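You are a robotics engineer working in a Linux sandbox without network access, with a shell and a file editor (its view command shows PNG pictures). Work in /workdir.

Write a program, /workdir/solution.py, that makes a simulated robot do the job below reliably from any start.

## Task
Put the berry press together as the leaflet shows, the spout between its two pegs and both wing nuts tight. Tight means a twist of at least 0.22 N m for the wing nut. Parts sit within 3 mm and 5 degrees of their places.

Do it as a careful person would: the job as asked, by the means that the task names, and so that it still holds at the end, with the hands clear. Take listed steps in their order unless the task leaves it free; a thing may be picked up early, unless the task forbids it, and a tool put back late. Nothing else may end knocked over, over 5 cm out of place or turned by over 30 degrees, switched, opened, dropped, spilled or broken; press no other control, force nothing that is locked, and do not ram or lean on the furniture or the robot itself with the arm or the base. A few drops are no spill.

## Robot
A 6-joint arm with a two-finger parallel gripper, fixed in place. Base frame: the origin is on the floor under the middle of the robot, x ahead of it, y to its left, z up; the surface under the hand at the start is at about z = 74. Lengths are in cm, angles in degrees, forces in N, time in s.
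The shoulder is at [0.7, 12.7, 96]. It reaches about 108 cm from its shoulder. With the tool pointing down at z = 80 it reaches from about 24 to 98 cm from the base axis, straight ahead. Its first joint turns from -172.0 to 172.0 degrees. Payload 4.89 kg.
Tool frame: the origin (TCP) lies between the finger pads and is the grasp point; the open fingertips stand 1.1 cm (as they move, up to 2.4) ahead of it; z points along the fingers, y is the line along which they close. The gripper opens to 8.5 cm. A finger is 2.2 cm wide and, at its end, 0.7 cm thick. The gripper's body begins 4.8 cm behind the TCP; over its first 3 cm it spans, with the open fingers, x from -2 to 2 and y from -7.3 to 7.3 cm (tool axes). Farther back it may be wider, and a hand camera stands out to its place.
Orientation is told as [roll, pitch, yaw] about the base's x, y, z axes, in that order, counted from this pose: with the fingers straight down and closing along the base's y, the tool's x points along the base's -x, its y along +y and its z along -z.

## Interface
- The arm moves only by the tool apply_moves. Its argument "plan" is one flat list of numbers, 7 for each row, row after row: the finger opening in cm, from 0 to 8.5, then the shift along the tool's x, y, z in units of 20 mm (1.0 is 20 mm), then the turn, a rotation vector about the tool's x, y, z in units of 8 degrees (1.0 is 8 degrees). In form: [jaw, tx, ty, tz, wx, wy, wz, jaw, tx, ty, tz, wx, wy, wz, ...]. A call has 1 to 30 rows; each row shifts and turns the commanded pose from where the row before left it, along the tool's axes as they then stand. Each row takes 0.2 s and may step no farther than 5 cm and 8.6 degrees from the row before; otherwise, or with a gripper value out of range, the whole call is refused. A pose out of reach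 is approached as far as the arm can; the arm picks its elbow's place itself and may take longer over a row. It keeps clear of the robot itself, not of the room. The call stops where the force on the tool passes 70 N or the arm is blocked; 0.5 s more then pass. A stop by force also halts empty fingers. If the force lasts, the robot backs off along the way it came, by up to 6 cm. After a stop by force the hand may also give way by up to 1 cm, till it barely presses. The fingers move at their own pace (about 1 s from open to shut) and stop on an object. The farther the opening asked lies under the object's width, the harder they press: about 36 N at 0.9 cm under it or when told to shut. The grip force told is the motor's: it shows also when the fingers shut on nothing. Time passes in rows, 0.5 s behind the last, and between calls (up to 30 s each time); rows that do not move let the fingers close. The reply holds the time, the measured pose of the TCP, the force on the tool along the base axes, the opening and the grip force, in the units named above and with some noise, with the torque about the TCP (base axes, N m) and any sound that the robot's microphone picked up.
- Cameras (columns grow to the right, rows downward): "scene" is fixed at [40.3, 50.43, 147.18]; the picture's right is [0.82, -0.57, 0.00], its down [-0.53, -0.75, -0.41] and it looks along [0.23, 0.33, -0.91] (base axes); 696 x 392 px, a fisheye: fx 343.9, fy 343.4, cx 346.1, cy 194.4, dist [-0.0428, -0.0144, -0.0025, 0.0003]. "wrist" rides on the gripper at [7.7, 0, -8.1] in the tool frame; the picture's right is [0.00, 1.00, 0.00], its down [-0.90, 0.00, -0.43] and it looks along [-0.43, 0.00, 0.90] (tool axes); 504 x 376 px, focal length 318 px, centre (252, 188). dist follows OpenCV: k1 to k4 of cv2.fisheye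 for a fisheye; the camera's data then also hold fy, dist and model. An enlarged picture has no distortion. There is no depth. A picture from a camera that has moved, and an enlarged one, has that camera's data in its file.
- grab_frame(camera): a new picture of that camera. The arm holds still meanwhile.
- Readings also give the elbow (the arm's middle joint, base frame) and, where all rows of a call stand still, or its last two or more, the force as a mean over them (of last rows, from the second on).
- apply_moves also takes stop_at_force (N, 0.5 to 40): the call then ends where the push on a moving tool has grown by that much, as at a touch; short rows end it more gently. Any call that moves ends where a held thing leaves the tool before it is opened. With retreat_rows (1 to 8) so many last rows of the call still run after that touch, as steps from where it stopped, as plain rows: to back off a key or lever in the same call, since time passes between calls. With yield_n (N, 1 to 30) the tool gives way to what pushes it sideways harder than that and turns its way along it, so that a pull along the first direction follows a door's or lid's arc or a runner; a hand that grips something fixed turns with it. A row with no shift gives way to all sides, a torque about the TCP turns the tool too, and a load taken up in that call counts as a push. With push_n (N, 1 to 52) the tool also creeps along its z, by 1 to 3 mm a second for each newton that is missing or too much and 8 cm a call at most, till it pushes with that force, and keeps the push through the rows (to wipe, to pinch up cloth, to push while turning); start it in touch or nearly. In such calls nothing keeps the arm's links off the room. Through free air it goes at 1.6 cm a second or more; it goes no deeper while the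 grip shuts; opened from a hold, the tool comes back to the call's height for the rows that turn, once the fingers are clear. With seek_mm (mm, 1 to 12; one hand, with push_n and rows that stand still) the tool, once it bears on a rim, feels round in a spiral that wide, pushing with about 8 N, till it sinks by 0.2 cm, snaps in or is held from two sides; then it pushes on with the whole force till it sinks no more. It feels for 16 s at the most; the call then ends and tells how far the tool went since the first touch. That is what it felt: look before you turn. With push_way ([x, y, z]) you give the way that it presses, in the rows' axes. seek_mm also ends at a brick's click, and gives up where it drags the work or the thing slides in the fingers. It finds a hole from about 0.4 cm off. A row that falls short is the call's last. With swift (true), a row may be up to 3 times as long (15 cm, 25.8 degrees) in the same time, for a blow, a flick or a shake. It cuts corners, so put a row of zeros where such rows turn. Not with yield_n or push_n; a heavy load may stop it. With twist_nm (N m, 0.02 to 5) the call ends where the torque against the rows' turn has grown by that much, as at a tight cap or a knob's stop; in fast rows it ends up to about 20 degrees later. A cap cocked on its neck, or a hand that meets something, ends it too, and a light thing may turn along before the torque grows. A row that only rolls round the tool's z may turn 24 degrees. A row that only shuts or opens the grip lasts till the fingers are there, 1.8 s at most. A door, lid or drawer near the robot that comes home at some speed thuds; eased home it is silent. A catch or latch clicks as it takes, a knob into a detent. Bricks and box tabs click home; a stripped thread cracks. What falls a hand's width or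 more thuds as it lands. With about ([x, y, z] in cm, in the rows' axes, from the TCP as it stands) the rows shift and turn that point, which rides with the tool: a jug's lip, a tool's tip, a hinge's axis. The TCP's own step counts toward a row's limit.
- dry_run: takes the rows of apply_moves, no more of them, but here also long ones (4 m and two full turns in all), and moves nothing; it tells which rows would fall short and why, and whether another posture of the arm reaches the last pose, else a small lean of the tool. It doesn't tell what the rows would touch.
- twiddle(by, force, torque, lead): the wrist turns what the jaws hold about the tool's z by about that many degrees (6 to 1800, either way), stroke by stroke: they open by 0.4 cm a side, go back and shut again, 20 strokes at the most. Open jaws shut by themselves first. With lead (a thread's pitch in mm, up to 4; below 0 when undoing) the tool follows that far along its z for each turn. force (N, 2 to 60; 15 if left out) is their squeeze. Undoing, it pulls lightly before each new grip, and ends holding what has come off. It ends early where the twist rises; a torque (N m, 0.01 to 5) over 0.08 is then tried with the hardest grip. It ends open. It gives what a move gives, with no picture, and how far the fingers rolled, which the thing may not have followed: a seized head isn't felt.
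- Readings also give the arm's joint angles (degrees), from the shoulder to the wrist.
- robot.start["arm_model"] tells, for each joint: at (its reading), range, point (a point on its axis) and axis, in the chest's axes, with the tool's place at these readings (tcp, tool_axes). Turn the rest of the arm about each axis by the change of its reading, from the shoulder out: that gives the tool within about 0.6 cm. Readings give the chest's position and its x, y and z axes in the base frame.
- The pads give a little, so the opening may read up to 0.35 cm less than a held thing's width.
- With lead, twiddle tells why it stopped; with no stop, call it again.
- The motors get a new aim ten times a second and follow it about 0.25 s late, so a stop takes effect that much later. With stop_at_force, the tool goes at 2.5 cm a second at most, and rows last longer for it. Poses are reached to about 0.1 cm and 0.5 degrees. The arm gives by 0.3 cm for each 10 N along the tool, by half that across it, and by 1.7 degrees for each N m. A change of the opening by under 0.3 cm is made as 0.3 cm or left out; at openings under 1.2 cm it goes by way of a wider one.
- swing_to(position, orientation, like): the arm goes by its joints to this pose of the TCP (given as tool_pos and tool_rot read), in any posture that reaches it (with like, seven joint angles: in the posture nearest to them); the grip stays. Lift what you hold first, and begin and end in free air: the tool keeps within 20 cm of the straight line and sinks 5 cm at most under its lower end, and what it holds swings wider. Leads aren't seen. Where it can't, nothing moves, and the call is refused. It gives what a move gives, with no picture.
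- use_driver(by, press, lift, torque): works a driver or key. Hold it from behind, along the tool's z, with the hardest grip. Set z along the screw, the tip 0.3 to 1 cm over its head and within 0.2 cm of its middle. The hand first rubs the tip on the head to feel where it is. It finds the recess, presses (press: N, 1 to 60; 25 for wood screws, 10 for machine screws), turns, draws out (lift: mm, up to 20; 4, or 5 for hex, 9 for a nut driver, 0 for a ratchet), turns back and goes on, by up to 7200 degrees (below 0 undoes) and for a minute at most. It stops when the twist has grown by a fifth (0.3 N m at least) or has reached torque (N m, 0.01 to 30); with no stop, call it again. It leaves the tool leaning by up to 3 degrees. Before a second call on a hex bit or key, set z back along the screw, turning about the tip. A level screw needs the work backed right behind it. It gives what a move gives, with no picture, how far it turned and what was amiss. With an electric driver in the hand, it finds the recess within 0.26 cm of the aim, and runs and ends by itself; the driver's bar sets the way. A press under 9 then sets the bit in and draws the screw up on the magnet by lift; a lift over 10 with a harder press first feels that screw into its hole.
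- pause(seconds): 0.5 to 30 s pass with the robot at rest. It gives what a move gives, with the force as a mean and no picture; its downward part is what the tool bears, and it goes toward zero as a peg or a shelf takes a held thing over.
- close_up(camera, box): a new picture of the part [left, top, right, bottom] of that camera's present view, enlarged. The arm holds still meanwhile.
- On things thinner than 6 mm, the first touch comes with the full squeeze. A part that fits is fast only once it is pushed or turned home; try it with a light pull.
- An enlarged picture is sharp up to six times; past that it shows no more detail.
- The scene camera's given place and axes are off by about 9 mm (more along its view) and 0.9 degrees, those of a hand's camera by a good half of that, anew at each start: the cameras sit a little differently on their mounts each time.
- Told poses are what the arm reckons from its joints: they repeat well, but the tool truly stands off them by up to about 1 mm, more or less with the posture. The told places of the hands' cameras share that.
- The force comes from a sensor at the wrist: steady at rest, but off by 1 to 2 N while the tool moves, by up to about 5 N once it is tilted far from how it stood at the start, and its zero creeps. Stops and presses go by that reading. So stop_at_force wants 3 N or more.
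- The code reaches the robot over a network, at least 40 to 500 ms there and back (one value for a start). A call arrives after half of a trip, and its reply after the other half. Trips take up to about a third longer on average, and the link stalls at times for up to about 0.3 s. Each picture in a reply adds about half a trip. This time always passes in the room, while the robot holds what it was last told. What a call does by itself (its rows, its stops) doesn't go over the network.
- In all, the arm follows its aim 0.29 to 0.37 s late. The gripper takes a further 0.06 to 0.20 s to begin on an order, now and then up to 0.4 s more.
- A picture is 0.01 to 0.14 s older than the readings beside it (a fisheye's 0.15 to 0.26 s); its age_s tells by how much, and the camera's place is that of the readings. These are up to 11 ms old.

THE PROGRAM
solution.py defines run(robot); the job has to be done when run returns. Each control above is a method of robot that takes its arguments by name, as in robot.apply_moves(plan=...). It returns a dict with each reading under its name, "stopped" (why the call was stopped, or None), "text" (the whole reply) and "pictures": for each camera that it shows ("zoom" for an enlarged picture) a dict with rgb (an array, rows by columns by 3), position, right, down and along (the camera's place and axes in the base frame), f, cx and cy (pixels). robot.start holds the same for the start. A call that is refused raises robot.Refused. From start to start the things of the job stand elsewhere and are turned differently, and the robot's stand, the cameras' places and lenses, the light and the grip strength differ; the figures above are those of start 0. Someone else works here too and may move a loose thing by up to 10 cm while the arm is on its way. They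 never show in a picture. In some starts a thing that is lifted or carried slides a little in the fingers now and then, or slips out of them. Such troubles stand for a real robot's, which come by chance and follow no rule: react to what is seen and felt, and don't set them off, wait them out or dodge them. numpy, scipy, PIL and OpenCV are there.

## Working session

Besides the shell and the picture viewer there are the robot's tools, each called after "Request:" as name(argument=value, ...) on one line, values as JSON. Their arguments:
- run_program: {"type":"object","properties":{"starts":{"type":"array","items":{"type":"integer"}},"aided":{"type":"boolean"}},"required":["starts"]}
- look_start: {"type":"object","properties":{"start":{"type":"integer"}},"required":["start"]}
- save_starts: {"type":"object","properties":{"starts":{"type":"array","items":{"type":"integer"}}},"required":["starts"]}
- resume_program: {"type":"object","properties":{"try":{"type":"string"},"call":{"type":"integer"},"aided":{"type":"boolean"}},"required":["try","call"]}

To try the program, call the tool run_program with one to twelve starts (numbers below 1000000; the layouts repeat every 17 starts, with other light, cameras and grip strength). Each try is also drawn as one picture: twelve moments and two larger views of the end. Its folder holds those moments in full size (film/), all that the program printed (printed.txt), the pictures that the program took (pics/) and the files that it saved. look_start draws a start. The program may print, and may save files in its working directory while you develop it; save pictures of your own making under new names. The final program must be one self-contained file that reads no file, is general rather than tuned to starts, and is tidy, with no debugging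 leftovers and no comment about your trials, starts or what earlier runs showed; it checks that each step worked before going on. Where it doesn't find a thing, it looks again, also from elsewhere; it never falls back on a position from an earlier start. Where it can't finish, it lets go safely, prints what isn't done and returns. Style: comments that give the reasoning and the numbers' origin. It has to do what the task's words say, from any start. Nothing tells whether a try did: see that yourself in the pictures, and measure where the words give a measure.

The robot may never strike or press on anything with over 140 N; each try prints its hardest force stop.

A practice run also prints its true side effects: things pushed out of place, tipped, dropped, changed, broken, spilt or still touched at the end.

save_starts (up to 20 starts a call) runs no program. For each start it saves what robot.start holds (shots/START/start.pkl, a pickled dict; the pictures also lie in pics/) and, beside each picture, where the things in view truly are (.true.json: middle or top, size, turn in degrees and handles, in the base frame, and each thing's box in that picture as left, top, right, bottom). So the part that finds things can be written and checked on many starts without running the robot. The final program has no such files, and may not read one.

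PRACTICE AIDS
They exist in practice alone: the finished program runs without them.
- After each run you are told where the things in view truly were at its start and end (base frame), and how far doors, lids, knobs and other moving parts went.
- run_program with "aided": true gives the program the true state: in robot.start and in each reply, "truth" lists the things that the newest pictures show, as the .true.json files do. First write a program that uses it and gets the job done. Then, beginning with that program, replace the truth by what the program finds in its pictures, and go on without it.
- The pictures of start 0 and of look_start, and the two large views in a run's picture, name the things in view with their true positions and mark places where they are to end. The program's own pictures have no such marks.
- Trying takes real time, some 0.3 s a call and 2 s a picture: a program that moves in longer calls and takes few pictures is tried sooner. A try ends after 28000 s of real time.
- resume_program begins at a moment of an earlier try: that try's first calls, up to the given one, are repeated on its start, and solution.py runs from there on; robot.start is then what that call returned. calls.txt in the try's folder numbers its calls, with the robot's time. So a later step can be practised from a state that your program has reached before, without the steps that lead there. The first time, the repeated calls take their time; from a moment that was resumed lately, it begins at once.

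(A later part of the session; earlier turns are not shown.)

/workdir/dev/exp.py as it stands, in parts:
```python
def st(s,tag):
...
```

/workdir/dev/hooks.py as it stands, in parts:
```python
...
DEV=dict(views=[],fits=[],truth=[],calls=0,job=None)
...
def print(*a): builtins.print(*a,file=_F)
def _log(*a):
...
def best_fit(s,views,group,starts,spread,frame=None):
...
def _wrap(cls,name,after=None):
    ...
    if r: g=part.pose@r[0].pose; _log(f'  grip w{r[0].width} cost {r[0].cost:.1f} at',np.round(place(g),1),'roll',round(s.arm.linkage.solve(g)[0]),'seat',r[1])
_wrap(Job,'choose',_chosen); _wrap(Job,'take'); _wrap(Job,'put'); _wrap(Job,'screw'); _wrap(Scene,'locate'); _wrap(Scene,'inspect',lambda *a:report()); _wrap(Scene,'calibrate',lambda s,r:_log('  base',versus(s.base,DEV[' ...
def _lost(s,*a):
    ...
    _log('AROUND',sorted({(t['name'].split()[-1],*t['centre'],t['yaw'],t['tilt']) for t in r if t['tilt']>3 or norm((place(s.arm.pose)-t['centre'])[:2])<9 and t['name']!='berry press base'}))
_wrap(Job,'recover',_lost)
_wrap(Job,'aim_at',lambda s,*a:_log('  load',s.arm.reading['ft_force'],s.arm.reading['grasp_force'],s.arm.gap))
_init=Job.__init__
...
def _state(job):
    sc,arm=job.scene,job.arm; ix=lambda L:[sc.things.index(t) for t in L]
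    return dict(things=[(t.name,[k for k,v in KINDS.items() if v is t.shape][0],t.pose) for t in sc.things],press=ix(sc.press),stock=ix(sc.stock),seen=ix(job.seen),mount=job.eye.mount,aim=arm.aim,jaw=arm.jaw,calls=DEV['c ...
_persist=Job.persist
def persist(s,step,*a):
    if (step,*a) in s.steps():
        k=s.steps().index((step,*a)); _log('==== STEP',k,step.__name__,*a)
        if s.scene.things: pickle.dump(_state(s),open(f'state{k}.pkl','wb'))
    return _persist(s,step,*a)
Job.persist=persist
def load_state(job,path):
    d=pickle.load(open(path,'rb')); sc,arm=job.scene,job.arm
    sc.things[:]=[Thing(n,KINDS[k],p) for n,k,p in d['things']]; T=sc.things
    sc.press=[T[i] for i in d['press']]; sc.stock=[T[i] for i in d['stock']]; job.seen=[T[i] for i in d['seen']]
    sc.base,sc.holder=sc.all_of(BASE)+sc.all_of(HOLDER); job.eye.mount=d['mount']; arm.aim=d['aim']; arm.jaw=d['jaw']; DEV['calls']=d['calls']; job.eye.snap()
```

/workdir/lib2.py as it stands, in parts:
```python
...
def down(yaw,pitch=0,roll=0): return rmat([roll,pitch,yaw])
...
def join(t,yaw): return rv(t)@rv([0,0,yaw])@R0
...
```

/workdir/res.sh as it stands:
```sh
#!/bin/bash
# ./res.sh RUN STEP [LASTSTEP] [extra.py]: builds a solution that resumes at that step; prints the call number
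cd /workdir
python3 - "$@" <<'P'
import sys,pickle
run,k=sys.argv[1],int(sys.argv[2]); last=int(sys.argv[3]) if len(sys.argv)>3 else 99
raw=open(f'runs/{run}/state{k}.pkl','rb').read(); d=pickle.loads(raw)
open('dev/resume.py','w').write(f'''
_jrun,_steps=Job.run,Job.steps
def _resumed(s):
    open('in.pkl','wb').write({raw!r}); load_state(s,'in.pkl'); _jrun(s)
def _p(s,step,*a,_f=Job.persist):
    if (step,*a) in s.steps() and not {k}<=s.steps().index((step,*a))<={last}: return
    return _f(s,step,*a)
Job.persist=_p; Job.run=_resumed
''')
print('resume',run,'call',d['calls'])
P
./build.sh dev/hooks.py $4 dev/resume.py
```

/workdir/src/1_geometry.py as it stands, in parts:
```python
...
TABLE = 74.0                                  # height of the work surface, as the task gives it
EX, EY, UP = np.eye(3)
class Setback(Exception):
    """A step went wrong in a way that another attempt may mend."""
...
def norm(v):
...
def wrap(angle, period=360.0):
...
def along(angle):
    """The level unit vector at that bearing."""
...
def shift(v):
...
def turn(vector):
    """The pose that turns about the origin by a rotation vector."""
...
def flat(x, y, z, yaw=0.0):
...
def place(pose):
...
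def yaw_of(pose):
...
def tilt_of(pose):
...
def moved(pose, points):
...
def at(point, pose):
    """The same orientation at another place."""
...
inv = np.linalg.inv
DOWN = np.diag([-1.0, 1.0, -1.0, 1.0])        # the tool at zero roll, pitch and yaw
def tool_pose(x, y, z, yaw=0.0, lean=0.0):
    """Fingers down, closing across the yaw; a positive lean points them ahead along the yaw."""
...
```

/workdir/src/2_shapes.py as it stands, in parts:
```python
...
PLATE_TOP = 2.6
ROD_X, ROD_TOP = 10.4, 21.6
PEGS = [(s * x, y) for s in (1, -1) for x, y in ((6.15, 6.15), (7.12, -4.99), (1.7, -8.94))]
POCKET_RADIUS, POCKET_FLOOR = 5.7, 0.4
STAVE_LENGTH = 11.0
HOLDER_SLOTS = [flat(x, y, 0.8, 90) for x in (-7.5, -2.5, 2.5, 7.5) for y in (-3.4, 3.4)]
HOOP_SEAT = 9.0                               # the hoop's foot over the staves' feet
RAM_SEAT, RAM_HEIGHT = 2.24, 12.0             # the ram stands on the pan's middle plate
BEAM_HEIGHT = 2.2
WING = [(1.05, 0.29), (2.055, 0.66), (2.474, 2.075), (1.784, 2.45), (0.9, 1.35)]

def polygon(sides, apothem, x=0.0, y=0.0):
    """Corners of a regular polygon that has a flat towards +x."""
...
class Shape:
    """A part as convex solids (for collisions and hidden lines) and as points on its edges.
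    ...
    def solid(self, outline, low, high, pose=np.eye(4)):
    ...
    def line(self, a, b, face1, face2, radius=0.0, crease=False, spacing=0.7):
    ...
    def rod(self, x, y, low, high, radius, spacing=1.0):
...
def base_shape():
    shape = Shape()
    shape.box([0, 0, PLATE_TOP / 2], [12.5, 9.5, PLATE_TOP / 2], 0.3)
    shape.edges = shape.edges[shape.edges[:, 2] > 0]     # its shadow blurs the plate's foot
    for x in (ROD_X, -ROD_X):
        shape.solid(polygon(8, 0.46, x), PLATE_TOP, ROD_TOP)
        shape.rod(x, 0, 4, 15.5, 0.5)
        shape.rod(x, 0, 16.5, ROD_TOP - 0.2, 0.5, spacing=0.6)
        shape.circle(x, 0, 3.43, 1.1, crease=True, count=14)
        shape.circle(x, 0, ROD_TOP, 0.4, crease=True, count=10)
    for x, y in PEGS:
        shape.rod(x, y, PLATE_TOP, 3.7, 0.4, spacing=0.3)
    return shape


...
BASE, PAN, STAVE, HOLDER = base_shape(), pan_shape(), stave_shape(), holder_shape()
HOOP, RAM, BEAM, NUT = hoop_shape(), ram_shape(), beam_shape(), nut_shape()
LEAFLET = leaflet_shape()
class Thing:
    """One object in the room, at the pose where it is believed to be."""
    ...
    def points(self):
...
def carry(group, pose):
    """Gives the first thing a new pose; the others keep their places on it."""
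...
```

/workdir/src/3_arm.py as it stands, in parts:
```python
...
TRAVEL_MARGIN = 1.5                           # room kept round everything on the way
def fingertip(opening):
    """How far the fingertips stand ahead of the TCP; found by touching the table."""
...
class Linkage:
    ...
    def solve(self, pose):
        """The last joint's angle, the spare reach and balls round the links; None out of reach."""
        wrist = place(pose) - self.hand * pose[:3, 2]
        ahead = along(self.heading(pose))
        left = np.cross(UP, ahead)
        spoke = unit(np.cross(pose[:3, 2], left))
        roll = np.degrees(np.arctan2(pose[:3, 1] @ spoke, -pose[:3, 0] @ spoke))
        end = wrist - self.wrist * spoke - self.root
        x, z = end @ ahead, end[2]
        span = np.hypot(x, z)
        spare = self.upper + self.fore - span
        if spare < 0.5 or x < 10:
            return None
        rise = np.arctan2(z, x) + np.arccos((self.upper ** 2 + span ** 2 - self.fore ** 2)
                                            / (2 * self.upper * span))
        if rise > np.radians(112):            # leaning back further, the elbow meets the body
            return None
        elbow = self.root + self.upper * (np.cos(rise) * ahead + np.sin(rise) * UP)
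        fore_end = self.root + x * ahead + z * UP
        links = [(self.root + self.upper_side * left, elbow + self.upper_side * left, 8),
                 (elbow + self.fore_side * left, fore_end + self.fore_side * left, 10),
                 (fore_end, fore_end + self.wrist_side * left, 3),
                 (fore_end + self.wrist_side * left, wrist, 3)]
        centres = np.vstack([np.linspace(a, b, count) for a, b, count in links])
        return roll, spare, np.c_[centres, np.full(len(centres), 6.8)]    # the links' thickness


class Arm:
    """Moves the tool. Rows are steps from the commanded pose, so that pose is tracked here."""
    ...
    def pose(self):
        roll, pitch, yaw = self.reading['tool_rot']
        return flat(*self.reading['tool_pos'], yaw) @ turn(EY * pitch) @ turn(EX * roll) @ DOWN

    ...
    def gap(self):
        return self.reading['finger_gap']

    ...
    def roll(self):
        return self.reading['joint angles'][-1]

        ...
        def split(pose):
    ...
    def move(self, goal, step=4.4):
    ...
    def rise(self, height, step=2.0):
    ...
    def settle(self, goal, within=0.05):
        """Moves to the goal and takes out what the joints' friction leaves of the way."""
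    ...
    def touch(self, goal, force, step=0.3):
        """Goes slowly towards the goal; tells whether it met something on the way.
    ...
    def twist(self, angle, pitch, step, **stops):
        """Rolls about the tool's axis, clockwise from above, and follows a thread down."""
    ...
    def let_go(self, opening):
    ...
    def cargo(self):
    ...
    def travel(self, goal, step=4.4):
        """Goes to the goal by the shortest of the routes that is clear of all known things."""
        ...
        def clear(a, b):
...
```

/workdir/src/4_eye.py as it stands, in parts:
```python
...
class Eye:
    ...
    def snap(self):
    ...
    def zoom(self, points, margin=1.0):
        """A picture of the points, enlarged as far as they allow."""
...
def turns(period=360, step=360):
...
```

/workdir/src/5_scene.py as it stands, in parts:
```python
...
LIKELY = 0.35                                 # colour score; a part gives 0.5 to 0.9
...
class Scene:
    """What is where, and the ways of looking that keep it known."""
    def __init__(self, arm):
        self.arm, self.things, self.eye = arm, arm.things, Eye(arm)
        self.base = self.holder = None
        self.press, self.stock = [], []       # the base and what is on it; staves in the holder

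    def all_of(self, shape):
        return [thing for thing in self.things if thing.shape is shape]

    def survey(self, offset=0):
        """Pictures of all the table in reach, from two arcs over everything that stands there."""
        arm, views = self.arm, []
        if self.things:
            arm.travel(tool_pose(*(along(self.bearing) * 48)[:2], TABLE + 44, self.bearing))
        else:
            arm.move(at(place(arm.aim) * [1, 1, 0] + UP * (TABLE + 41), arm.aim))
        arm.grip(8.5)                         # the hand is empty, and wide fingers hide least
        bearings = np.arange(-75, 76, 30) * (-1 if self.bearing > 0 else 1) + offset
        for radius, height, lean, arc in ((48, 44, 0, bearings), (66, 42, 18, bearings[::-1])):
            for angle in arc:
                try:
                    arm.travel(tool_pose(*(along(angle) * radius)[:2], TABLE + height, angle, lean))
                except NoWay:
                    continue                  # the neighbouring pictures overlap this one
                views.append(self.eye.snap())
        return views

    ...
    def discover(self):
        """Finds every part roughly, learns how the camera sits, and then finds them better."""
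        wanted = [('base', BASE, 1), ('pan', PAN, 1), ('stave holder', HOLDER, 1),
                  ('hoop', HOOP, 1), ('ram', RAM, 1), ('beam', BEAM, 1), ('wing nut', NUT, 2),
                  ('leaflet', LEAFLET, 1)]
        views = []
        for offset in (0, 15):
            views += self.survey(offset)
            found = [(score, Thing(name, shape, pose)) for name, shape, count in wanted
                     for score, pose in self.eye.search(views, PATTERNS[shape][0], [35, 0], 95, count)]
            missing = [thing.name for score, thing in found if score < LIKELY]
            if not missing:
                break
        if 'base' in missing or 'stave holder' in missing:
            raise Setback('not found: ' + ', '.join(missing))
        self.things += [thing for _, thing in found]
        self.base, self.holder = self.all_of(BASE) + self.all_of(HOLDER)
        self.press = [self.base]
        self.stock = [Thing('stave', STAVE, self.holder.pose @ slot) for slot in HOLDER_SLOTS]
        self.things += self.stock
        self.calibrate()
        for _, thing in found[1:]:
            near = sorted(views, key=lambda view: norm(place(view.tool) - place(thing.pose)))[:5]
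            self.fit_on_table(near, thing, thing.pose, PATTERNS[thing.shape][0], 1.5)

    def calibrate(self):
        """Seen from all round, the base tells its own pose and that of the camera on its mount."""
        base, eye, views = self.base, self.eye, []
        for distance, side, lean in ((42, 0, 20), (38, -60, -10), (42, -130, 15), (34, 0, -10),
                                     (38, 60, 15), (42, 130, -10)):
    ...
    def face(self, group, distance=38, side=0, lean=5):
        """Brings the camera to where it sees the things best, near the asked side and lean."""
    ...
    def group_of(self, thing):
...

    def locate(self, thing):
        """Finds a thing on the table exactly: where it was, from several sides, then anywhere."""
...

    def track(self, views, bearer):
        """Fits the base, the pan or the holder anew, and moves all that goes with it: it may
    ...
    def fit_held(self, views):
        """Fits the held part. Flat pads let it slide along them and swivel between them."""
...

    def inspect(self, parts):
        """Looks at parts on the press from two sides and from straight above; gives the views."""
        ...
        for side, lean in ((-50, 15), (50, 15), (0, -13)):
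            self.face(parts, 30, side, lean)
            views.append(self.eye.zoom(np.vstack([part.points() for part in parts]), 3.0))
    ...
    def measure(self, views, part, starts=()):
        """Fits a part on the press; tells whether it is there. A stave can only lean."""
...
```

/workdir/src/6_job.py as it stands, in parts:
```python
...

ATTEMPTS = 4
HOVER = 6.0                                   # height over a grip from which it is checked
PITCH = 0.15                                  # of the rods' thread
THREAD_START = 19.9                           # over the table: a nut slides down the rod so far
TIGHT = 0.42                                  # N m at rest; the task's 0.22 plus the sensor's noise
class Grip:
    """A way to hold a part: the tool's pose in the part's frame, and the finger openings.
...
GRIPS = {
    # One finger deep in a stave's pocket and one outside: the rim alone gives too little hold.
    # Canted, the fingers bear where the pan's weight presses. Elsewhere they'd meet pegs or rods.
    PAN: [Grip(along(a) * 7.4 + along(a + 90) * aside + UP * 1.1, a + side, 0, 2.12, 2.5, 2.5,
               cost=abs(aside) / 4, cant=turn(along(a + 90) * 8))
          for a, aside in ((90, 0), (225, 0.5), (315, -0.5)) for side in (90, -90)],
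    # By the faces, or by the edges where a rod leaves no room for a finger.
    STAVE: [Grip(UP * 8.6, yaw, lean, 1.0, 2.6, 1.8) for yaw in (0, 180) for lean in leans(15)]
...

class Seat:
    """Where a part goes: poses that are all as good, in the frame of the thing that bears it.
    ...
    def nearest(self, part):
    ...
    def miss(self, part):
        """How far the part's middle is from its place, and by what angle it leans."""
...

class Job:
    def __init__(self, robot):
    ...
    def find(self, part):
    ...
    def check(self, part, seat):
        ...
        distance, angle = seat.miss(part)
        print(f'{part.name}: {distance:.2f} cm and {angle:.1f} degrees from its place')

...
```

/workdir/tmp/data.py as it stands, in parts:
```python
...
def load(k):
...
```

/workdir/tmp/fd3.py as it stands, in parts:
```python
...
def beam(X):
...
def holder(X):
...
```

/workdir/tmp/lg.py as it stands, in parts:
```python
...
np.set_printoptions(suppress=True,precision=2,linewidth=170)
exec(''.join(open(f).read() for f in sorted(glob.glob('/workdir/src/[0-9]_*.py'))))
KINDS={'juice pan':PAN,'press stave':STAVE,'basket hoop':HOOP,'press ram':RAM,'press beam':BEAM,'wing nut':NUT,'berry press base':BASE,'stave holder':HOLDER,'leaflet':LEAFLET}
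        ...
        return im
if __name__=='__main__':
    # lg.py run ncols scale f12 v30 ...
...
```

```bash
cd /workdir && python3 - <<'E'
import re
p='src/6_job.py'; s=open(p).read()
head=s[:s.index('class Job:')]
head=head.replace('''ATTEMPTS = 4
''','''ATTEMPTS = 6
NEAR, LEVEL = 0.25, 4.0                       # the task's 3 mm and 5 degrees, less the eye's error
''')
head=head.replace('''    # Canted, the fingers bear where the pan's weight presses. Elsewhere they'd meet pegs or rods.
    PAN: [Grip(along(a) * 7.4 + along(a + 90) * aside + UP * 1.1, a + side, 0, 2.12, 2.5, 2.5,
               cost=abs(aside) / 4, cant=turn(along(a + 90) * 8))
          for a, aside in ((90, 0), (225, 0.5), (315, -0.5)) for side in (90, -90)],
''','''    # Canted, the fingers bear where the pan's weight presses. Two grips lie aside, to miss a peg.
    PAN: [Grip(along(a) * 7.4 + along(a + 90) * aside + UP * 1.1, a + side, 0, 2.12, 2.5, 2.5,
               cost=abs(aside) / 4, cant=turn(along(a + 90) * 8))
          for a, aside in ((0, 0), (45, 0), (90, 0), (135, 0), (180, 0), (225, 0.5), (315, -0.5))
          for side in (90, -90)],
''')
body='''class Hand:
    """Takes parts and puts them down."""

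    def __init__(self, scene):
        self.scene, self.arm, self.eye = scene, scene.arm, scene.eye
        self.grip = None                      # the one in use
        self.failures = []                    # grips that went wrong; others are tried first

    def ease(self, poses, obstacles, opening):
        """How comfortably the hand fits at these poses: up to 2, and below 0 if it doesn't."""
        room = min(self.arm.room(pose, obstacles, opening) for pose in poses)
        return min(room, 1) + min(map(self.arm.ease, poses)) if room > 0.05 else -np.inf

    def roomiest(self, options, skip, opening):
        """Of some lists of poses, the one that leaves the hand most room."""
        obstacles = self.arm.obstacles(skip)
        scores = [self.ease(poses, obstacles, opening) for poses in options]
        if max(scores) < 0:
            raise Setback('there is no room for the hand')
        return options[np.argmax(scores)]

    def choose(self, part, seat):
        """The grip and the index of the seat's pose that leave most room at both ends."""
        obstacles = self.arm.obstacles([part], floor=0)
        at_seat = self.arm.obstacles([part] + seat.brushed, floor=0)
        best, choice, held = -np.inf, None, self.arm.held is part
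        for grip in [self.grip] if held else GRIPS[part.shape]:
            poses = [shift(top_of(part) * height) @ part.pose @ grip.pose for height in (0, HOVER)]
            taking = 0 if held else self.ease(poses, obstacles, grip.before)
            taking -= grip.cost + 0.5 * self.failures.count(grip)
            for index in range(len(seat.poses)):
                if taking + 2 > best:
                    poses = [seat.pose(index, height) @ grip.pose for height in (0, seat.entry + 2)]
                    score = taking + self.ease(poses, at_seat, max(grip.after, grip.width))
                    if score > best:
                        best, choice = score, (grip, index)
        return choice

    def take(self, part, grip):
        arm, way = self.arm, top_of(part)
        arm.travel(shift(way * HOVER) @ part.pose @ grip.pose)
        arm.grip(grip.before)
        if self.eye.best_fit([self.eye.zoom(part.points())], [part], [part.pose],
                             (0.5, 0.5, 0, 0, 0, 0 if part.shape is RAM else 4)) < 0.6:
            raise Setback(f'the {part.name} is not where it was')
        self.grip, grasp = grip, part.pose @ grip.pose
        arm.settle(shift(way * 3) @ grasp)
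        if not arm.touch(grasp, 7, 0.3):
            arm.settle(grasp, 0.08)
        short = (place(arm.pose) - place(grasp)) @ way
        if short > 0.3:
            raise Setback(f'the fingers met something over the {part.name}')
        arm.grip(grip.squeeze)
        if abs(arm.gap - grip.width) > 0.35:
            arm.grip(grip.before)
            raise Setback(f'the fingers missed the {part.name}')
        arm.held, arm.hold = part, inv(shift(way * short) @ grasp) @ part.pose
        arm.width = arm.gap
        self.scene.forget(part)
        arm.rise(4.0, 1.2)

    def aim_at(self, seat, index):
        """Hovers over the seat, and looks at it and at the part until the two are in line."""
        arm, scene, part = self.arm, self.scene, self.arm.held
        for look in range(4):
            goal = seat.pose(index, seat.entry + 1.5) @ inv(arm.hold)
            if look == 0 or norm(place(goal) - place(arm.aim)) > 1.5:
                arm.travel(goal, 3.0)
            else:
                arm.move(goal, 1.0)
            wide = self.eye.snap()
            if not scene.fit_held([self.eye.zoom(part.points(), 1.5)]):
                raise Setback(f'the {part.name} does not hang in the fingers as it should')
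            if not scene.track([wide], seat.bearer):
                raise Setback(f'the {seat.bearer.name} is not where it was')
            wanted = moved(seat.pose(index, seat.entry + 1.5), part.shape.edges[:, :3])
            if norm(part.points() - wanted).max() < 0.45:
                return
        raise Setback(f'the {part.name} does not come in line with its place')

    def put(self, seat, index):
        """Lowers the held part into its seat, by feel, and lets go only when it is down."""
        arm, part = self.arm, self.arm.held
        for _ in range(3):
            self.aim_at(seat, index)
            arm.settle(seat.pose(index, seat.entry + 0.4) @ inv(arm.hold))
            arm.touch(seat.pose(index, -0.35) @ inv(arm.hold), seat.force)
            short = part.pose[2, 3] - seat.pose(index)[2, 3]
            if short < seat.slack:
                part.pose = seat.pose(index)
                return self.release()
            print(f'The {part.name} stopped {short:.1f} cm short of its place.')
            arm.rise(seat.entry + 1.5 - short, 1.0)
        raise Setback(f'the {part.name} does not go in')

    def release(self):
        self.arm.let_go(self.grip.after)
        self.grip = None
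        self.arm.rise(4.0, 1.5)

    def berth(self, part, in_holder):
        """A seat where a part may wait: the free slots, or free places where parts have lain."""
        scene = self.scene
        if in_holder:
            taken = [place(stave.pose) for stave in scene.stock]
            slots = [slot @ half for slot in HOLDER_SLOTS for half in turns(360, 180)
                     if all(norm(moved(scene.holder.pose, place(slot)) - p) > 2 for p in taken)]
            return Seat(scene.holder, slots, 2.1, 6)
        obstacles = self.arm.obstacles([part], floor=0)
        poses = [spot @ t for spot in scene.spots for t in turns(360, 30)
                 if obstacles.distance(moved(spot @ t, part.shape.edges[:, :3])).min() > 3]
        poses.sort(key=lambda pose: norm(place(pose) - place(part.pose)))
        return Seat(Thing('table', Shape(), np.eye(4)), poses, 2.0, 6)

    def park(self):
        """Sets the held part down upright: a stave in the holder, failing that on the table."""
        arm, part = self.arm, self.arm.held
        if part.shape is STAVE and (choice := self.choose(part, seat := self.berth(part, True))):
            try:
                self.put(seat, choice[1])
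                return self.scene.stock.insert(0, part)
            except Setback:
                if arm.held is None:
                    raise
                self.withdraw()
        choice = self.choose(part, seat := self.berth(part, False))
        if choice is None:
            raise Setback(f'there is no free place for the {part.name}')
        arm.travel(seat.pose(choice[1], 4.0) @ inv(arm.hold), 3.0)
        arm.touch(seat.pose(choice[1], -0.5) @ inv(arm.hold), seat.force)
        self.release()

    def withdraw(self):
        """Goes straight up till the hand, and what it holds, are clear of everything."""
        arm = self.arm
        for _ in range(5):
            room = arm.room(arm.aim, arm.obstacles(), max(arm.jaw, arm.gap), arm.cargo())
            if room > TRAVEL_MARGIN or arm.linkage.solve(shift(UP * 3) @ arm.aim) is None:
                return
            arm.rise(3.0, 1.5)

    def recover(self):
        """After a setback: takes the hand up, empties it, and trusts no earlier look."""
        self.failures.append(self.grip)
        self.scene.seen.clear()
        self.withdraw()
        if self.arm.held is not None:
            self.park()
        self.grip = None

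    def bring(self, part, seat):
        """Brings a part to its seat on the press, unless it is there already. If it lies so that
        no grip suits both places, it is set down elsewhere first."""
        scene = self.scene
        scene.find(scene.base)
        if part in scene.press:
            return
        for regrip in (False, True):
            scene.find(part)
            choice = self.choose(part, seat)
            if choice:
                self.take(part, choice[0])
                self.put(seat, choice[1])
                return scene.press.append(part)
            if part.shape is STAVE:
                scene.find(scene.holder)
            choice = self.choose(part, self.berth(part, part.shape is STAVE))
            if regrip or choice is None:
                raise Setback(f'there is no way to hold the {part.name}')
            self.take(part, choice[0])
            self.park()


# ---------------------------------------------------------------------------------------------
# The steps of the leaflet
# ---------------------------------------------------------------------------------------------

class Job:
    def __init__(self, robot):
        self.arm = Arm(robot, [])
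        self.scene = Scene(self.arm)
        self.hand = Hand(self.scene)
        self.seats = {}                       # of the parts that have been given one

    def one(self, shape):
        return self.scene.all_of(shape)[0]

    def install(self, part, seat):
        """Brings a part to its seat, and sees that it is there: at a glance, or failing that
        from all sides."""
        scene = self.scene
        self.seats[part] = seat
        self.hand.bring(part, seat)
        if part.shape is STAVE and self.in_place(part, [scene.eye.zoom(part.points())]):
            return
        if not self.in_place(part, scene.inspect([part])):
            scene.forget(part)
            raise Setback(f'the {part.name} is not in its place')

    def in_place(self, part, views):
        if not self.scene.measure(views, part):
            return False
        distance, angle = self.seats[part].miss(part)
        return distance < NEAR and angle < LEVEL

    def fit_pan(self):
        """The pegs, 1.6 cm high, let the pan down only with its spout between the close two."""
        self.install(self.one(PAN), Seat(self.scene.base, [shift(UP * PLATE_TOP)], 1.6, 8))

    def fit_stave(self, angle):
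        """Takes a stave that has gone astray, if there is one, before those in the holder."""
        scene, pan = self.scene, self.one(PAN)
        middle = along(angle) * POCKET_RADIUS + UP * POCKET_FLOOR
        seat = Seat(pan, [flat(*middle, angle + side) for side in (90, -90)], 2.3, 6)
        staves = [stave for stave in scene.all_of(STAVE) if stave not in scene.stock
                  and (stave not in scene.press or seat.miss(stave)[0] < 2)]
        self.install((staves + scene.stock)[0], seat)

    def fit_hoop(self):
        """The fingers' shoulders land on the staves before the hoop is down; it drops the rest."""
        hoop, height = self.one(HOOP), POCKET_FLOOR + HOOP_SEAT
        seat = Seat(self.one(PAN), [flat(0, 0, height, yaw) for yaw in range(0, 360, 45)],
                    STAVE_LENGTH - HOOP_SEAT, 10, 1.9, self.scene.all_of(STAVE))
        self.seats[hoop] = seat
        self.hand.bring(hoop, seat)
        self.seat_hoop(hoop, seat)

    def seat_hoop(self, hoop, seat):
        """The hoop binds on one stave before it is home. Let go, it tips away from that stave
        and takes it along; and staves that lean in stay so under its weight."""
        scene, staves = self.scene, self.scene.all_of(STAVE)
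        for _ in range(5):
            views, home = scene.inspect([hoop]), seat.nearest(hoop)
            tipped = [home @ shift(along(a) * -0.8 + UP * 0.45) @ turn(along(a - 90) * 5)
                      for a in range(0, 360, 45)]
            if not scene.measure(views, hoop, [home] + tipped):
                scene.forget(hoop)
                raise Setback('the hoop is not on the staves')
            for stave in staves:
                scene.measure(views, stave)
            top = [along(a) * 6.0 + UP * 2.3 for a in range(0, 360, 45)]
            here, there = moved(hoop.pose, top), moved(home, top)
            high = (here - there)[:, 2].argmax()
            if here[high, 2] > there[high, 2] + 0.25:
                self.press_down(here[high], there[high], [hoop] + staves)
            elif seat.miss(hoop)[0] < 0.18 and max(tilt_of(stave.pose) for stave in staves) < 1.8:
                return
            hoop.pose = home
            self.spread(home)
        raise Setback('the hoop does not settle on the staves')

    def press_down(self, here, there, skip):
        """Draws a point of a part over its place with the shut fingertips, and presses it home."""
        arm, over = self.arm, np.r_[there[:2], here[2] - 0.35]
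        above, first, drawn, last = self.hand.roomiest(
            [[tool_pose(*(point + UP * fingertip(0)), yaw)
              for point in (here + 3 * UP, here - 0.1 * UP, over, there - 0.6 * UP)]
             for yaw in range(0, 360, 30)], skip, 0)
        arm.travel(shift(UP * 5) @ above)
        arm.grip(0.0)
        arm.settle(above)
        arm.touch(first, 8)
        arm.touch(drawn, 20, 0.15)
        arm.touch(last, 15, 0.15)
        arm.rise(4.0, 1.5)

    def spread(self, home):
        """Sets each pair of staves upright, with the backs of the fingers on the basket's axis.

        Opened by 8.35 cm they span a little more than the 10.4 cm between two upright staves.
        """
        arm, middle = self.arm, moved(home, UP * 2.1)
        poses = self.hand.roomiest(
            [[tool_pose(*middle, yaw_of(home) + first - 45 * k) for k in range(4)]
             for first in range(0, 360, 45)], self.scene.all_of(STAVE) + [self.one(HOOP)], 8.5)
        arm.travel(shift(UP * 4) @ poses[0])
        arm.grip(5.0)
        if arm.touch(poses[0], 6, 0.5):
            raise Setback('the fingers met something in the basket')
        for pose in poses:
            arm.settle(pose)
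            try:
                arm.grip(8.35)
            finally:
                arm.grip(5.0)
        arm.rise(4.0, 1.5)

    def fit_ram(self):
        poses = [flat(0, 0, RAM_SEAT, yaw) for yaw in range(0, 360, 30)]
        self.install(self.one(RAM), Seat(self.one(PAN), poses, 9.5, 6))

    def fit_beam(self):
        poses = [flat(0, 0, BEAM_SEAT, yaw) for yaw in (0, 180)]
        self.install(self.one(BEAM), Seat(self.scene.base, poses, ROD_TOP - BEAM_SEAT, 6))

    def nut_seat(self, k, height):
        poses = [flat((ROD_X, -ROD_X)[k], 0, height, yaw) for yaw in range(0, 360, 20)]
        return Seat(self.scene.base, poses, ROD_TOP - height, 5, brushed=[self.scene.base])

    def fit_nut(self, k):
        """Sets a nut on its rod and runs it down to the beam. It isn't tightened yet: the beam
        rocks on the ram, so one nut alone would only tip it."""
        nut, seat = self.scene.all_of(NUT)[k], self.nut_seat(k, BEAM_SEAT + BEAM_HEIGHT)
        self.seats[nut] = seat
        self.hand.bring(nut, self.nut_seat(k, THREAD_START))
        for _ in range(3):
            height = self.nut_height(nut)
            if height < 0.1:
                return
            self.screw(nut, height / PITCH * 360)
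        raise Setback('a wing nut does not go down its rod')

    def nut_height(self, nut):
        """Looks at a nut on its rod; tells how far it is over its place."""
        scene, views = self.scene, self.scene.inspect([nut], 24)
        if not scene.measure(views, nut, [nut.pose @ t for t in turns(180, 15)]):
            scene.forget(nut)
            raise Setback('a wing nut is not on its rod')
        seat = self.seats[nut].pose()
        nut.pose = flat(*place(seat)[:2], nut.pose[2, 3], yaw_of(nut.pose))
        return nut.pose[2, 3] - seat[2, 3]

    def screw(self, nut, angle):
        """Turns a nut clockwise by up to the angle, in half turns. Tells whether it is tight."""
        arm, beam_top = self.arm, self.seats[nut].pose()[2, 3]

        def grasp(yaw):                       # the fingertips stay 0.5 cm clear of the beam
            return tool_pose(*place(nut.pose)[:2], max(nut.pose[2, 3] + 2.8, beam_top + 2.95), yaw)

        heading = arm.linkage.heading(grasp(0))
        yaw = heading + 75 + wrap(yaw_of(nut.pose) - heading - 75, 180)
        arm.travel(shift(UP * 3.5) @ grasp(yaw))
        arm.grip(6.0)                         # wider than the wings, so that it can turn back
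        arm.settle(shift(UP * 2.5) @ grasp(yaw))
        if arm.touch(grasp(yaw), 6):
            raise Setback('the fingers met something over a wing nut')
        while True:
            arm.settle(grasp(yaw), 0.07)
            start = arm.roll
            try:
                tight = self.stroke(min(angle, 180), nut.pose[2, 3] - beam_top < 0.25)
            finally:
                turned = arm.roll - start
                nut.pose = nut.pose @ flat(0, 0, -PITCH * turned / 360, -turned)
                arm.grip(6.0)
            angle, yaw = angle - turned, yaw - turned
            if tight or angle < 10:
                arm.rise(4.0, 1.5)
                return tight
            arm.twist(-180, 0, 22.5)
            yaw += 180

    def stroke(self, angle, gently):
        """Grips the nut and turns it. Where the torque rises, it goes on in small steps till
        the torque that remains at rest says that the nut is tight."""
        arm, idle = self.arm, self.arm.reading['ft_torque'][2]
        arm.grip(0.0)
        if abs(arm.gap - 2.16) > 0.45:
            raise Setback('the fingers missed a wing nut')
        if arm.twist(angle, PITCH, 6 if gently else 18, twist_nm=0.3):
            while arm.roll < 160:
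                if abs(arm.rest()['ft_torque'][2] - idle) >= TIGHT:
                    return True
                arm.twist(7, PITCH, 3.5)
        return False

    def tighten(self, k):
        self.scene.find(self.scene.base)
        if not self.screw(self.scene.all_of(NUT)[k], 900):
            raise Setback('a wing nut does not get tight')

    def review(self):
        """A last look at the whole press, which also takes the hand well clear of it."""
        scene = self.scene
        scene.find(scene.base)
        views = scene.inspect(scene.press[1:], 38)
        for part, seat in self.seats.items():
            seen = scene.measure(views, part)
            distance, angle = seat.miss(part)
            if seen and (distance > 0.3 or angle > 5):
                print(f'Not right: a {part.name} is {distance:.2f} cm and {angle:.0f} degrees off.')

    def steps(self):
        """The staves that face the rods come first: they need the room beside them."""
        return ([('find the parts', self.scene.discover), ('put the pan on', self.fit_pan)]
                + [('stand the staves in', self.fit_stave, angle)
                   for angle in (0, 180, 90, 45, 135, 225, 315, 270)]
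                + [('put the hoop on', self.fit_hoop), ('put the ram in', self.fit_ram),
                   ('put the beam on', self.fit_beam)]
                + [('run the wing nuts on', self.fit_nut, k) for k in (0, 1)]
                + [('tighten the wing nuts', self.tighten, k) for k in (1, 0, 1)]
                + [('look it over', self.review)])

    def persist(self, step, *arguments):
        """Tries a step till it works; tells whether it did."""
        for attempt in range(ATTEMPTS):
            try:
                if attempt:
                    self.hand.recover()
                step(*arguments)
                return True
            except (Setback, self.arm.robot.Refused) as setback:
                print(f'Setback: {setback}.')
        return False

    def run(self):
        steps = self.steps()
        while steps and self.persist(*steps[0][1:]):
            steps.pop(0)
        if steps:
            self.persist(self.hand.recover)
            print('Not done: ' + ', '.join(dict.fromkeys(step[0] for step in steps)) + '.')
        else:
            print('The press is together and both wing nuts are tight.')


def run(robot):
    Job(robot).run()
'''
head=head.replace('''class Seat:''','''def top_of(part):
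    """The way from which a part is approached: along its axis, unless it has fallen over."""
    return part.pose[:3, 2] if tilt_of(part.pose) < 40 else UP


class Seat:''')
open(p,'w').write(head+body)

p='src/2_shapes.py'; s=open(p).read()
s=s.replace("BEAM_HEIGHT = 2.2\n","BEAM_SEAT, BEAM_HEIGHT = PLATE_TOP + RAM_SEAT + RAM_HEIGHT, 2.2\n")
s=s.replace("""    for x, y in PEGS:
        shape.rod(""","""    for x, y in PEGS:
        shape.solid(polygon(6, 0.36, x, y), PLATE_TOP, 4.1)
        shape.rod(""")
open(p,'w').write(s)

p='src/5_scene.py'; s=open(p).read()
s=s.replace("""        self.press, self.stock = [], []       # the base and what is on it; staves in the holder
""","""        self.press, self.stock = [], []       # the base and what is on it; staves in the holder
        self.seen = []                        # things that had a close look since the last setback
        self.spots = []                       # where parts lay at first: surely on the table
""")
s=s.replace("""    def survey(self""","""    def forget(self, part):
        \"\"\"The part is no longer known to be anywhere.\"\"\"
        for group in (self.press, self.stock, self.seen):
            if part in group:
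                group.remove(part)

    def survey(self""")
s=s.replace("""        self.things += [thing for _, thing in found]
""","""        self.things[:] = [thing for _, thing in found]
""")
s=s.replace("""PATTERNS[thing.shape][0], 1.5)

""","""PATTERNS[thing.shape][0], 1.5)
        self.seen = [self.base]
        self.spots = [thing.pose for score, thing in found
                      if score > LIKELY and thing.shape in (PAN, HOOP, RAM, BEAM)]

""")
s=s.replace("""    def locate(self, thing):""","""    def find(self, thing):
        subject = self.holder if thing in self.stock else thing
        if subject not in self.seen:
            self.locate(subject)
            self.seen.append(subject)

    def locate(self, thing):""")
s=s.replace("def inspect(self, parts):","def inspect(self, parts, distance=30):").replace("self.face(parts, 30, side, lean)","self.face(parts, distance, side, lean)")
open(p,'w').write(s)

p='dev/hooks.py'; s=open(p).read()
s=s.replace("_wrap(Job,'choose',_chosen); _wrap(Job,'take'); _wrap(Job,'put');","_wrap(Hand,'choose',_chosen); _wrap(Hand,'take'); _wrap(Hand,'put'); _wrap(Hand,'park'); _wrap(Job,'press_down'); _wrap(Job,'spread');")
s=s.replace("_wrap(Job,'recover',_lost)","_wrap(Hand,'recover',_lost)").replace("_wrap(Job,'aim_at'","_wrap(Hand,'aim_at'")
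s=s.replace("seen=ix(job.seen),","seen=ix(sc.seen),spots=sc.spots,seats=[(sc.things.index(p),sc.things.index(q.bearer),q.poses) for p,q in job.seats.items()],")
s=s.replace("job.seen=[T[i] for i in d['seen']]","sc.seen=[T[i] for i in d['seen']]; sc.spots=d['spots']; job.seats={T[i]:Seat(T[j],P,0,0) for i,j,P in d['seats']}")
s=s.replace("""    if (step,*a) in s.steps():
        k=s.steps().index((step,*a)); _log('==== STEP',k,step.__name__,*a)
        if s.scene.things: pickle.dump(_state(s),open(f'state{k}.pkl','wb'))
    return _persist(s,step,*a)""","""    if step.__name__!='recover':
        k=DEV['step']=DEV.get('step',-1)+1
        if not DEV.get('first',0)<=k<=DEV.get('last',99): return True
        _log('==== STEP',k,step.__name__,*a)
        if s.scene.things: pickle.dump(_state(s),open(f'state{k}.pkl','wb'))
    return _persist(s,step,*a)""")
s+='''
_miss=Seat.miss
_inplace=Job.in_place
def in_place(s,part,views):
    r=_inplace(s,part,views); _log('  placed?',part.name,r,np.round(s.seats[part].miss(part),2)); return r
Job.in_place=in_place
_rest=Arm.rest
def rest(s):
    r=_rest(s); _log('  rest torque',r['ft_torque'][2],'roll',s.roll); return r
Arm.rest=rest
_wrap(Job,'nut_height',lambda s,r,*a:_log('  nut height',round(r,2)))
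_note=Arm.note
def note(s,reading):
    h=s.held
    try: _note(s,reading)
    except Setback: _log('SLIP',h.name,np.round(place(h.pose),1),'tool',reading['tool_pos']); raise
Arm.note=note
'''
open(p,'w').write(s)
open('res.sh','w').write('''#!/bin/bash
# ./res.sh RUN STEP [LASTSTEP] [extra.py]: builds a solution that resumes at that step; prints the call number
cd /workdir
python3 - "$@" <<'P'
import sys,pickle
run,k=sys.argv[1],int(sys.argv[2]); last=int(sys.argv[3]) if len(sys.argv)>3 else 99
raw=open(f'runs/{run}/state{k}.pkl','rb').read(); d=pickle.loads(raw)
open('dev/resume.py','w').write(f\'\'\'
DEV['first'],DEV['last']={k},{last}
_jrun=Job.run
def _resumed(s):
    open('in.pkl','wb').write({raw!r}); load_state(s,'in.pkl'); _jrun(s)
Job.run=_resumed
\'\'\')
print('resume',run,'call',d['calls'])
P
./build.sh dev/hooks.py $4 dev/resume.py
''')
E
ls tmp/*.py; python3 - <<'E'
import pickle,glob
d=pickle.load(open('/workdir/runs/038_start0/data.pkl','rb')); print(type(d), d.keys() if isinstance(d,dict) else (len(d),d[0].keys()))
E
ls shots | head -30; ls runs | grep -E "03[89]"
```

```text
tmp/ba.py
tmp/data.py
tmp/fd2.py
tmp/fd3.py
tmp/fitdims.py
tmp/lg.py
tmp/mont.py
tmp/ortho.py
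tmp/ov.py
tmp/t_cal.py
tmp/t_cal2.py
tmp/t_cal3.py
tmp/t_col.py
tmp/t_dim.py
tmp/t_held.py
tmp/t_ik.py
tmp/t_parts.py
tmp/t_st.py
tmp/t_trk.py
tmp/t_x.py
tmp/t_y.py
<class 'dict'> dict_keys(['D', 'truth', 'start'])
0
1
10
11
12
13
14
15
16
2
3
4
5
6
7
8
9
038_start0
038_start1
039_start10
039_start12
039_start13
039_start14
039_start15
039_start3
039_start4
039_start5
039_start6
039_start9
```

```bash
cd /workdir && python3 - <<'E'
p='src/6_job.py'; s=open(p).read()
s=s.replace('''        staves = [stave for stave in scene.all_of(STAVE) if stave not in scene.stock
                  and (stave not in scene.press or seat.miss(stave)[0] < 2)]
        self.install((staves + scene.stock)[0], seat)''','''        there = [stave for stave in scene.press if stave.shape is STAVE and seat.miss(stave)[0] < 2]
        astray = [stave for stave in scene.all_of(STAVE) if stave not in scene.stock + scene.press]
        self.install((there + astray + scene.stock)[0], seat)''')
open(p,'w').write(s)
E
cat tmp/data.py | head -40; python3 - <<'E'
import pickle,glob
d=pickle.load(open('/workdir/runs/039_start3/data.pkl','rb')); print(d['truth'] if not isinstance(d['truth'],dict) else d['truth'].keys())
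E
```

```text
import pickle,glob,cv2,numpy as np
def load(k):
    f=glob.glob(f'/workdir/runs/03[89]_start{k}/data.pkl')[0]; d=pickle.load(open(f,'rb'))
    for e in d['D']: e['pic']['rgb']=cv2.imdecode(e['pic']['rgb'],1)
    return d
def mont(ims,n,name='/workdir/tmp/m.png',s=1):
    ims=[cv2.resize(i,None,fx=s,fy=s,interpolation=cv2.INTER_AREA) for i in ims]
    while len(ims)%n: ims.append(ims[0]*0)
    cv2.imwrite(name,np.vstack([np.hstack(ims[k:k+n]) for k in range(0,len(ims),n)])[:,:,::-1])
STARTS=[0,1,3,4,5,6,9,10,12,13,14,15]
def src(g,pat='[1-4]'):
    exec(''.join(open(f).read() for f in sorted(glob.glob(f'/workdir/src/{pat}_*.py'))),g)
    exec(open('/workdir/dev/collect.py').read().split('def run')[0],g)
np.set_printoptions(suppress=True,precision=2,linewidth=170)
[{'name': 'juice pan', 'centre': [89.5, 33.6, 75.4], 'size': [16.6, 20.2, 2.8], 'yaw': -20.0, 'tilt': 0, 'foot_top_z': [74.0, 76.8]}, {'name': 'press stave', 'centre': [33.9, 63.0, 80.3], 'size': [3.8, 1.0, 11.0], 'yaw': 19.0, 'tilt': 0, 'foot_top_z': [74.8, 85.8]}, {'name': 'press stave', 'centre': [35.5, 58.2, 80.3], 'size': [3.8, 1.0, 11.0], 'yaw': 19.0, 'tilt': 0, 'foot_top_z': [74.8, 85.8]}, {'name': 'press stave', 'centre': [37.1, 53.5, 80.3], 'size': [3.8, 1.0, 11.0], 'yaw': 19.0, 'tilt': 0, 'foot_top_z': [74.8, 85.8]}, {'name': 'press stave', 'centre': [38.7, 48.7, 80.3], 'size': [3.8, 1.0, 11.0], 'yaw': 19.0, 'tilt': 0, 'foot_top_z': [74.8, 85.8]}, {'name': 'press stave', 'centre': [40.3, 65.1, 80.3], 'size': [3.8, 1.0, 11.0], 'yaw': 19.0, 'tilt': 0, 'foot_top_z': [74.8, 85.8]}, {'name': 'press stave', 'centre': [41.9, 60.4, 80.3], 'size': [3.8, 1.0, 11.0], 'yaw': 19.0, 'tilt': 0, 'foot_top_z': [74.8, 85.8]}, {'name': 'press stave', 'centre': [43.5, 55.7, 80.3], 'size': [3.8, 1.0, 11.0], 'yaw':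 19.0, 'tilt': 0, 'foot_top_z': [74.8, 85.8]}, {'name': 'press stave', 'centre': [45.1, 50.9, 80.3], 'size': [3.8, 1.0, 11.0], 'yaw': 19.0, 'tilt': 0, 'foot_top_z': [74.8, 85.8]}, {'name': 'basket hoop', 'centre': [52.4, 76.5, 75.1], 'size': [13.3, 13.3, 2.3], 'yaw': 159.0, 'tilt': 0, 'foot_top_z': [74.0, 76.3]}, {'name': 'press ram', 'centre': [36.1, 88.3, 80.0], 'size': [9.9, 9.9, 12.0], 'yaw': 48.0, 'tilt': 0, 'foot_top_z': [74.0, 86.0]}, {'name': 'press beam', 'centre': [73.1, 11.9, 75.1], 'size': [24.8, 3.6, 2.2], 'yaw': 84.0, 'tilt': 0, 'foot_top_z': [74.0, 76.2]}, {'name': 'wing nut', 'centre': [95.9, 2.3, 75.2], 'size': [5.0, 2.2, 2.4], 'yaw': 45.0, 'tilt': 0, 'foot_top_z': [74.0, 76.4]}, {'name': 'wing nut', 'centre': [102.1, 13.1, 75.2], 'size': [5.0, 2.2, 2.4], 'yaw': 167.0, 'tilt': 0, 'foot_top_z': [74.0, 76.4]}, {'name': 'stave holder', 'centre': [39.5, 56.9, 75.4], 'size': [19.0, 12.0, 2.8], 'yaw': -71.0, 'tilt': 0, 'foot_top_z': [74.0, 76.8]}, {'name': 'berry press base', 'centre': [62.2, 43.1, 84.8], 'size': [25.0, 19.0, 21.6], 'yaw': -45.0, 'tilt': 0, 'foot_top_z': [74.0, 95.6]}, {'name': 'leaflet', 'centre': [91.3, 67.0, 87.3], 'size': [42.0, 19.3, 26.5], 'yaw': -45.0, 'tilt': 0, 'foot_top_z': [74.0, 100.5]}]
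```

```bash
cd /workdir && cat > tmp/plan.py <<'E'
# offline planning test with a kinematic fake robot and a perfect eye
import sys,time,glob,pickle,json,cv2,numpy as np
np.set_printoptions(suppress=True,precision=1,linewidth=170)
exec(''.join(open(f).read() for f in sorted(glob.glob('/workdir/src/[0-9]_*.py'))))
from scipy.spatial.transform import Rotation as Rot
KINDS={'juice pan':PAN,'press stave':STAVE,'basket hoop':HOOP,'press ram':RAM,'press beam':BEAM,'wing nut':NUT,'berry press base':BASE,'stave holder':HOLDER,'leaflet':LEAFLET}
def pose_of(t):
    S=KINDS[t['name']]; P=flat(*t['centre'][:2],t['foot_top_z'][0],t['yaw'])
    if S is PAN: P=P@shift([0,1.8,0])
    if S is LEAFLET: P=P@shift([0,-9.65,0])
    return P
def layouts():
    L={}
    for f in glob.glob('/workdir/runs/03[89]_start*/data.pkl'):
        k=int(f.split('start')[1].split('/')[0]); L[k]=pickle.load(open(f,'rb'))['truth']
    for f in glob.glob('/workdir/runs/*/truth0.pkl'):
        k=int(f.split('start')[1].split('/')[0])%17; L.setdefault(k,pickle.load(open(f,'rb')))
    return L
class Fake:
    class Refused(Exception): pass
    def __init__(s,k):
        s.start=pickle.load(open(f'/workdir/shots/{k}/start.pkl','rb')); s.P=None; s.gap=8.5; s.t=0; s.calls=0
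    def reading(s,stopped=None):
        r=Rot.from_matrix((s.P@DOWN)[:3,:3]).as_euler('xyz',degrees=True); sol=s.job.arm.linkage.solve(s.P)
        return {'tool_pos':list(place(s.P)),'tool_rot':list(r),'finger_gap':s.gap,'stopped':stopped,'text':'' if sol else 'out of reach','joint angles':[0]*6+[sol[0] if sol else 0],'ft_torque':[0,0,s.tq],'time_s':s.t}
    tq=0
    def apply_moves(s,plan,**k):
        s.calls+=1
        for r in np.reshape(plan,(-1,7)):
            assert norm(r[1:4])*2<=5.0 and (norm(r[4:])*8<=8.6 or norm(r[4:6])<1e-6 and abs(r[6])*8<=24),r
            s.P=s.P@shift(r[1:4]*2)@turn(r[4:]*8); s.t+=.2
        g=s.job.hand.grip; s.gap=r[0] if r[0]>0 else (g.width if g else 2.16)
        return s.reading()
    def dry_run(s,plan): return {'text':''}
    def pause(s,seconds): return s.reading()
def make(k,T):
    r=Fake(k); job=Job(r); r.job=job; r.P=job.arm.pose; sc=job.scene
    sc.things[:]=[Thing(t['name'].split()[-1],KINDS[t['name']],pose_of(t)) for t in T]
    sc.base,sc.holder=sc.all_of(BASE)+sc.all_of(HOLDER); sc.press=[sc.base]; sc.stock=sc.all_of(STAVE); sc.seen=[sc.base]
    sc.spots=[t.pose for t in sc.things if t.shape in (PAN,HOOP,RAM,BEAM)]
    sc.eye.snap=lambda:None; sc.eye.zoom=lambda *a:None; sc.eye.best_fit=lambda v,g,st,*a:(carry(g,st[0]),1.0)[1]
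    sc.locate=lambda th:sc.face(sc.group_of(th))
    job.arm.move(at(place(job.arm.aim)*[1,1,0]+UP*(TABLE+41),job.arm.aim))
    def screw(nut,a,f=job.screw):
        f(nut,min(a,200)); nut.pose=at(place(job.seats[nut].pose()),nut.pose); return True
    job.screw=screw
    return job
if __name__=='__main__':
    L=layouts()
    for k in map(int,sys.argv[1:]) if sys.argv[1:] else sorted(L):
        t0=time.time(); job=make(k,L[k]); out=[]; ch=job.hand.choose
        def choose(part,seat):
            c=ch(part,seat)
            if part.shape is not STAVE or not c or c[0].cost>.3: out.append(f"{part.name}:"+(f"{GRIPS[part.shape].index(c[0])}/{c[0].cost:.1f}" if c else 'NONE'))
            return c
        job.hand.choose=choose; st=job.steps(); job.steps=lambda:st[1:]
        print(k,end=' '); job.run(); print('   ',*out,f'{job.arm.robot.t:.0f}s {time.time()-t0:.0f}cpu',flush=True)
E
python3 tmp/plan.py 2>&1 | cut -c1-220
```

```text
0 The press is together and both wing nuts are tight.
    pan:4/0.0 stave:6/0.8 stave:6/0.8 hoop:9/0.5 ram:8/0.5 beam:2/0.0 nut:24/0.0 nut:3/0.0 478s 6cpu
1 The press is together and both wing nuts are tight.
    pan:12/0.1 stave:6/0.8 stave:6/0.8 stave:0/0.5 hoop:1/0.0 ram:2/0.0 beam:2/0.0 nut:3/0.0 nut:3/0.0 464s 8cpu
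3 The press is together and both wing nuts are tight.
    pan:11/0.1 stave:6/0.8 stave:6/0.8 hoop:17/0.5 ram:8/0.5 beam:2/0.0 nut:4/0.5 nut:26/1.0 482s 6cpu
4 The press is together and both wing nuts are tight.
    pan:12/0.1 stave:6/0.8 stave:6/0.8 stave:2/0.5 stave:0/0.5 hoop:1/0.0 ram:2/0.0 beam:2/0.0 nut:3/0.0 nut:1/1.0 479s 7cpu
5 The press is together and both wing nuts are tight.
    pan:4/0.0 stave:6/0.8 stave:6/0.8 hoop:1/0.0 ram:2/0.0 beam:2/0.0 nut:3/0.0 nut:3/0.0 476s 7cpu
6 The press is together and both wing nuts are tight.
    pan:12/0.1 stave:6/0.8 stave:6/0.8 hoop:11/0.5 ram:2/0.0 beam:2/0.0 nut:3/0.0 nut:1/1.0 490s 8cpu
9 Setback: there is no way to hold the pan.
Setback: there is no way to hold the pan.
Setback: there is no way to hold the pan.
Setback: there is no way to hold the pan.
Setback: there is no way to hold the pan.
Setback: there is no way to hold the pan.
Not done: put the pan on, stand the staves in, put the hoop on, put the ram in, put the beam on, run the wing nuts on, tighten the wing nuts, look it over.
    pan:NONE pan:0/0.0 pan:0/0.0 pan:NONE pan:0/0.0 pan:NONE pan:0/0.0 pan:0/0.0 pan:NONE pan:0/0.0 pan:NONE pan:0/0.0 pan:0/0.0 pan:NONE pan:0/0.0 pan:NONE pan:0/0.0 pan:0/0.0 pan:NONE pan:0/0.0 pan:NONE pan:0/0.0 pan:0
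10 The press is together and both wing nuts are tight.
    pan:12/0.1 stave:6/0.8 stave:6/0.8 stave:0/0.5 hoop:2/0.5 ram:7/0.0 beam:2/0.0 nut:25/0.5 nut:3/0.0 471s 7cpu
12 The press is together and both wing nuts are tight.
    pan:12/0.1 stave:6/0.8 stave:6/0.8 hoop:0/0.5 ram:2/0.0 beam:2/0.0 nut:3/0.0 nut:3/0.0 467s 7cpu
13 The press is together and both wing nuts are tight.
    pan:12/0.1 stave:6/0.8 stave:6/0.8 stave:0/0.5 hoop:3/0.5 ram:2/0.0 beam:3/0.5 nut:25/0.5 nut:48/2.5 492s 7cpu
14 Setback: there is no way to hold the pan.
Setback: there is no way to hold the pan.
Setback: there is no way to hold the pan.
Setback: there is no way to hold the pan.
Setback: there is no way to hold the pan.
Setback: there is no way to hold the pan.
Not done: put the pan on, stand the staves in, put the hoop on, put the ram in, put the beam on, run the wing nuts on, tighten the wing nuts, look it over.
    pan:NONE pan:NONE pan:NONE pan:NONE pan:NONE pan:NONE pan:NONE pan:NONE pan:NONE pan:NONE pan:NONE pan:NONE 26s 1cpu
15 The press is together and both wing nuts are tight.
    pan:4/0.0 stave:6/0.8 stave:6/0.8 hoop:3/0.5 ram:2/0.0 beam:2/0.0 nut:3/0.0 nut:24/0.0 474s 7cpu
```

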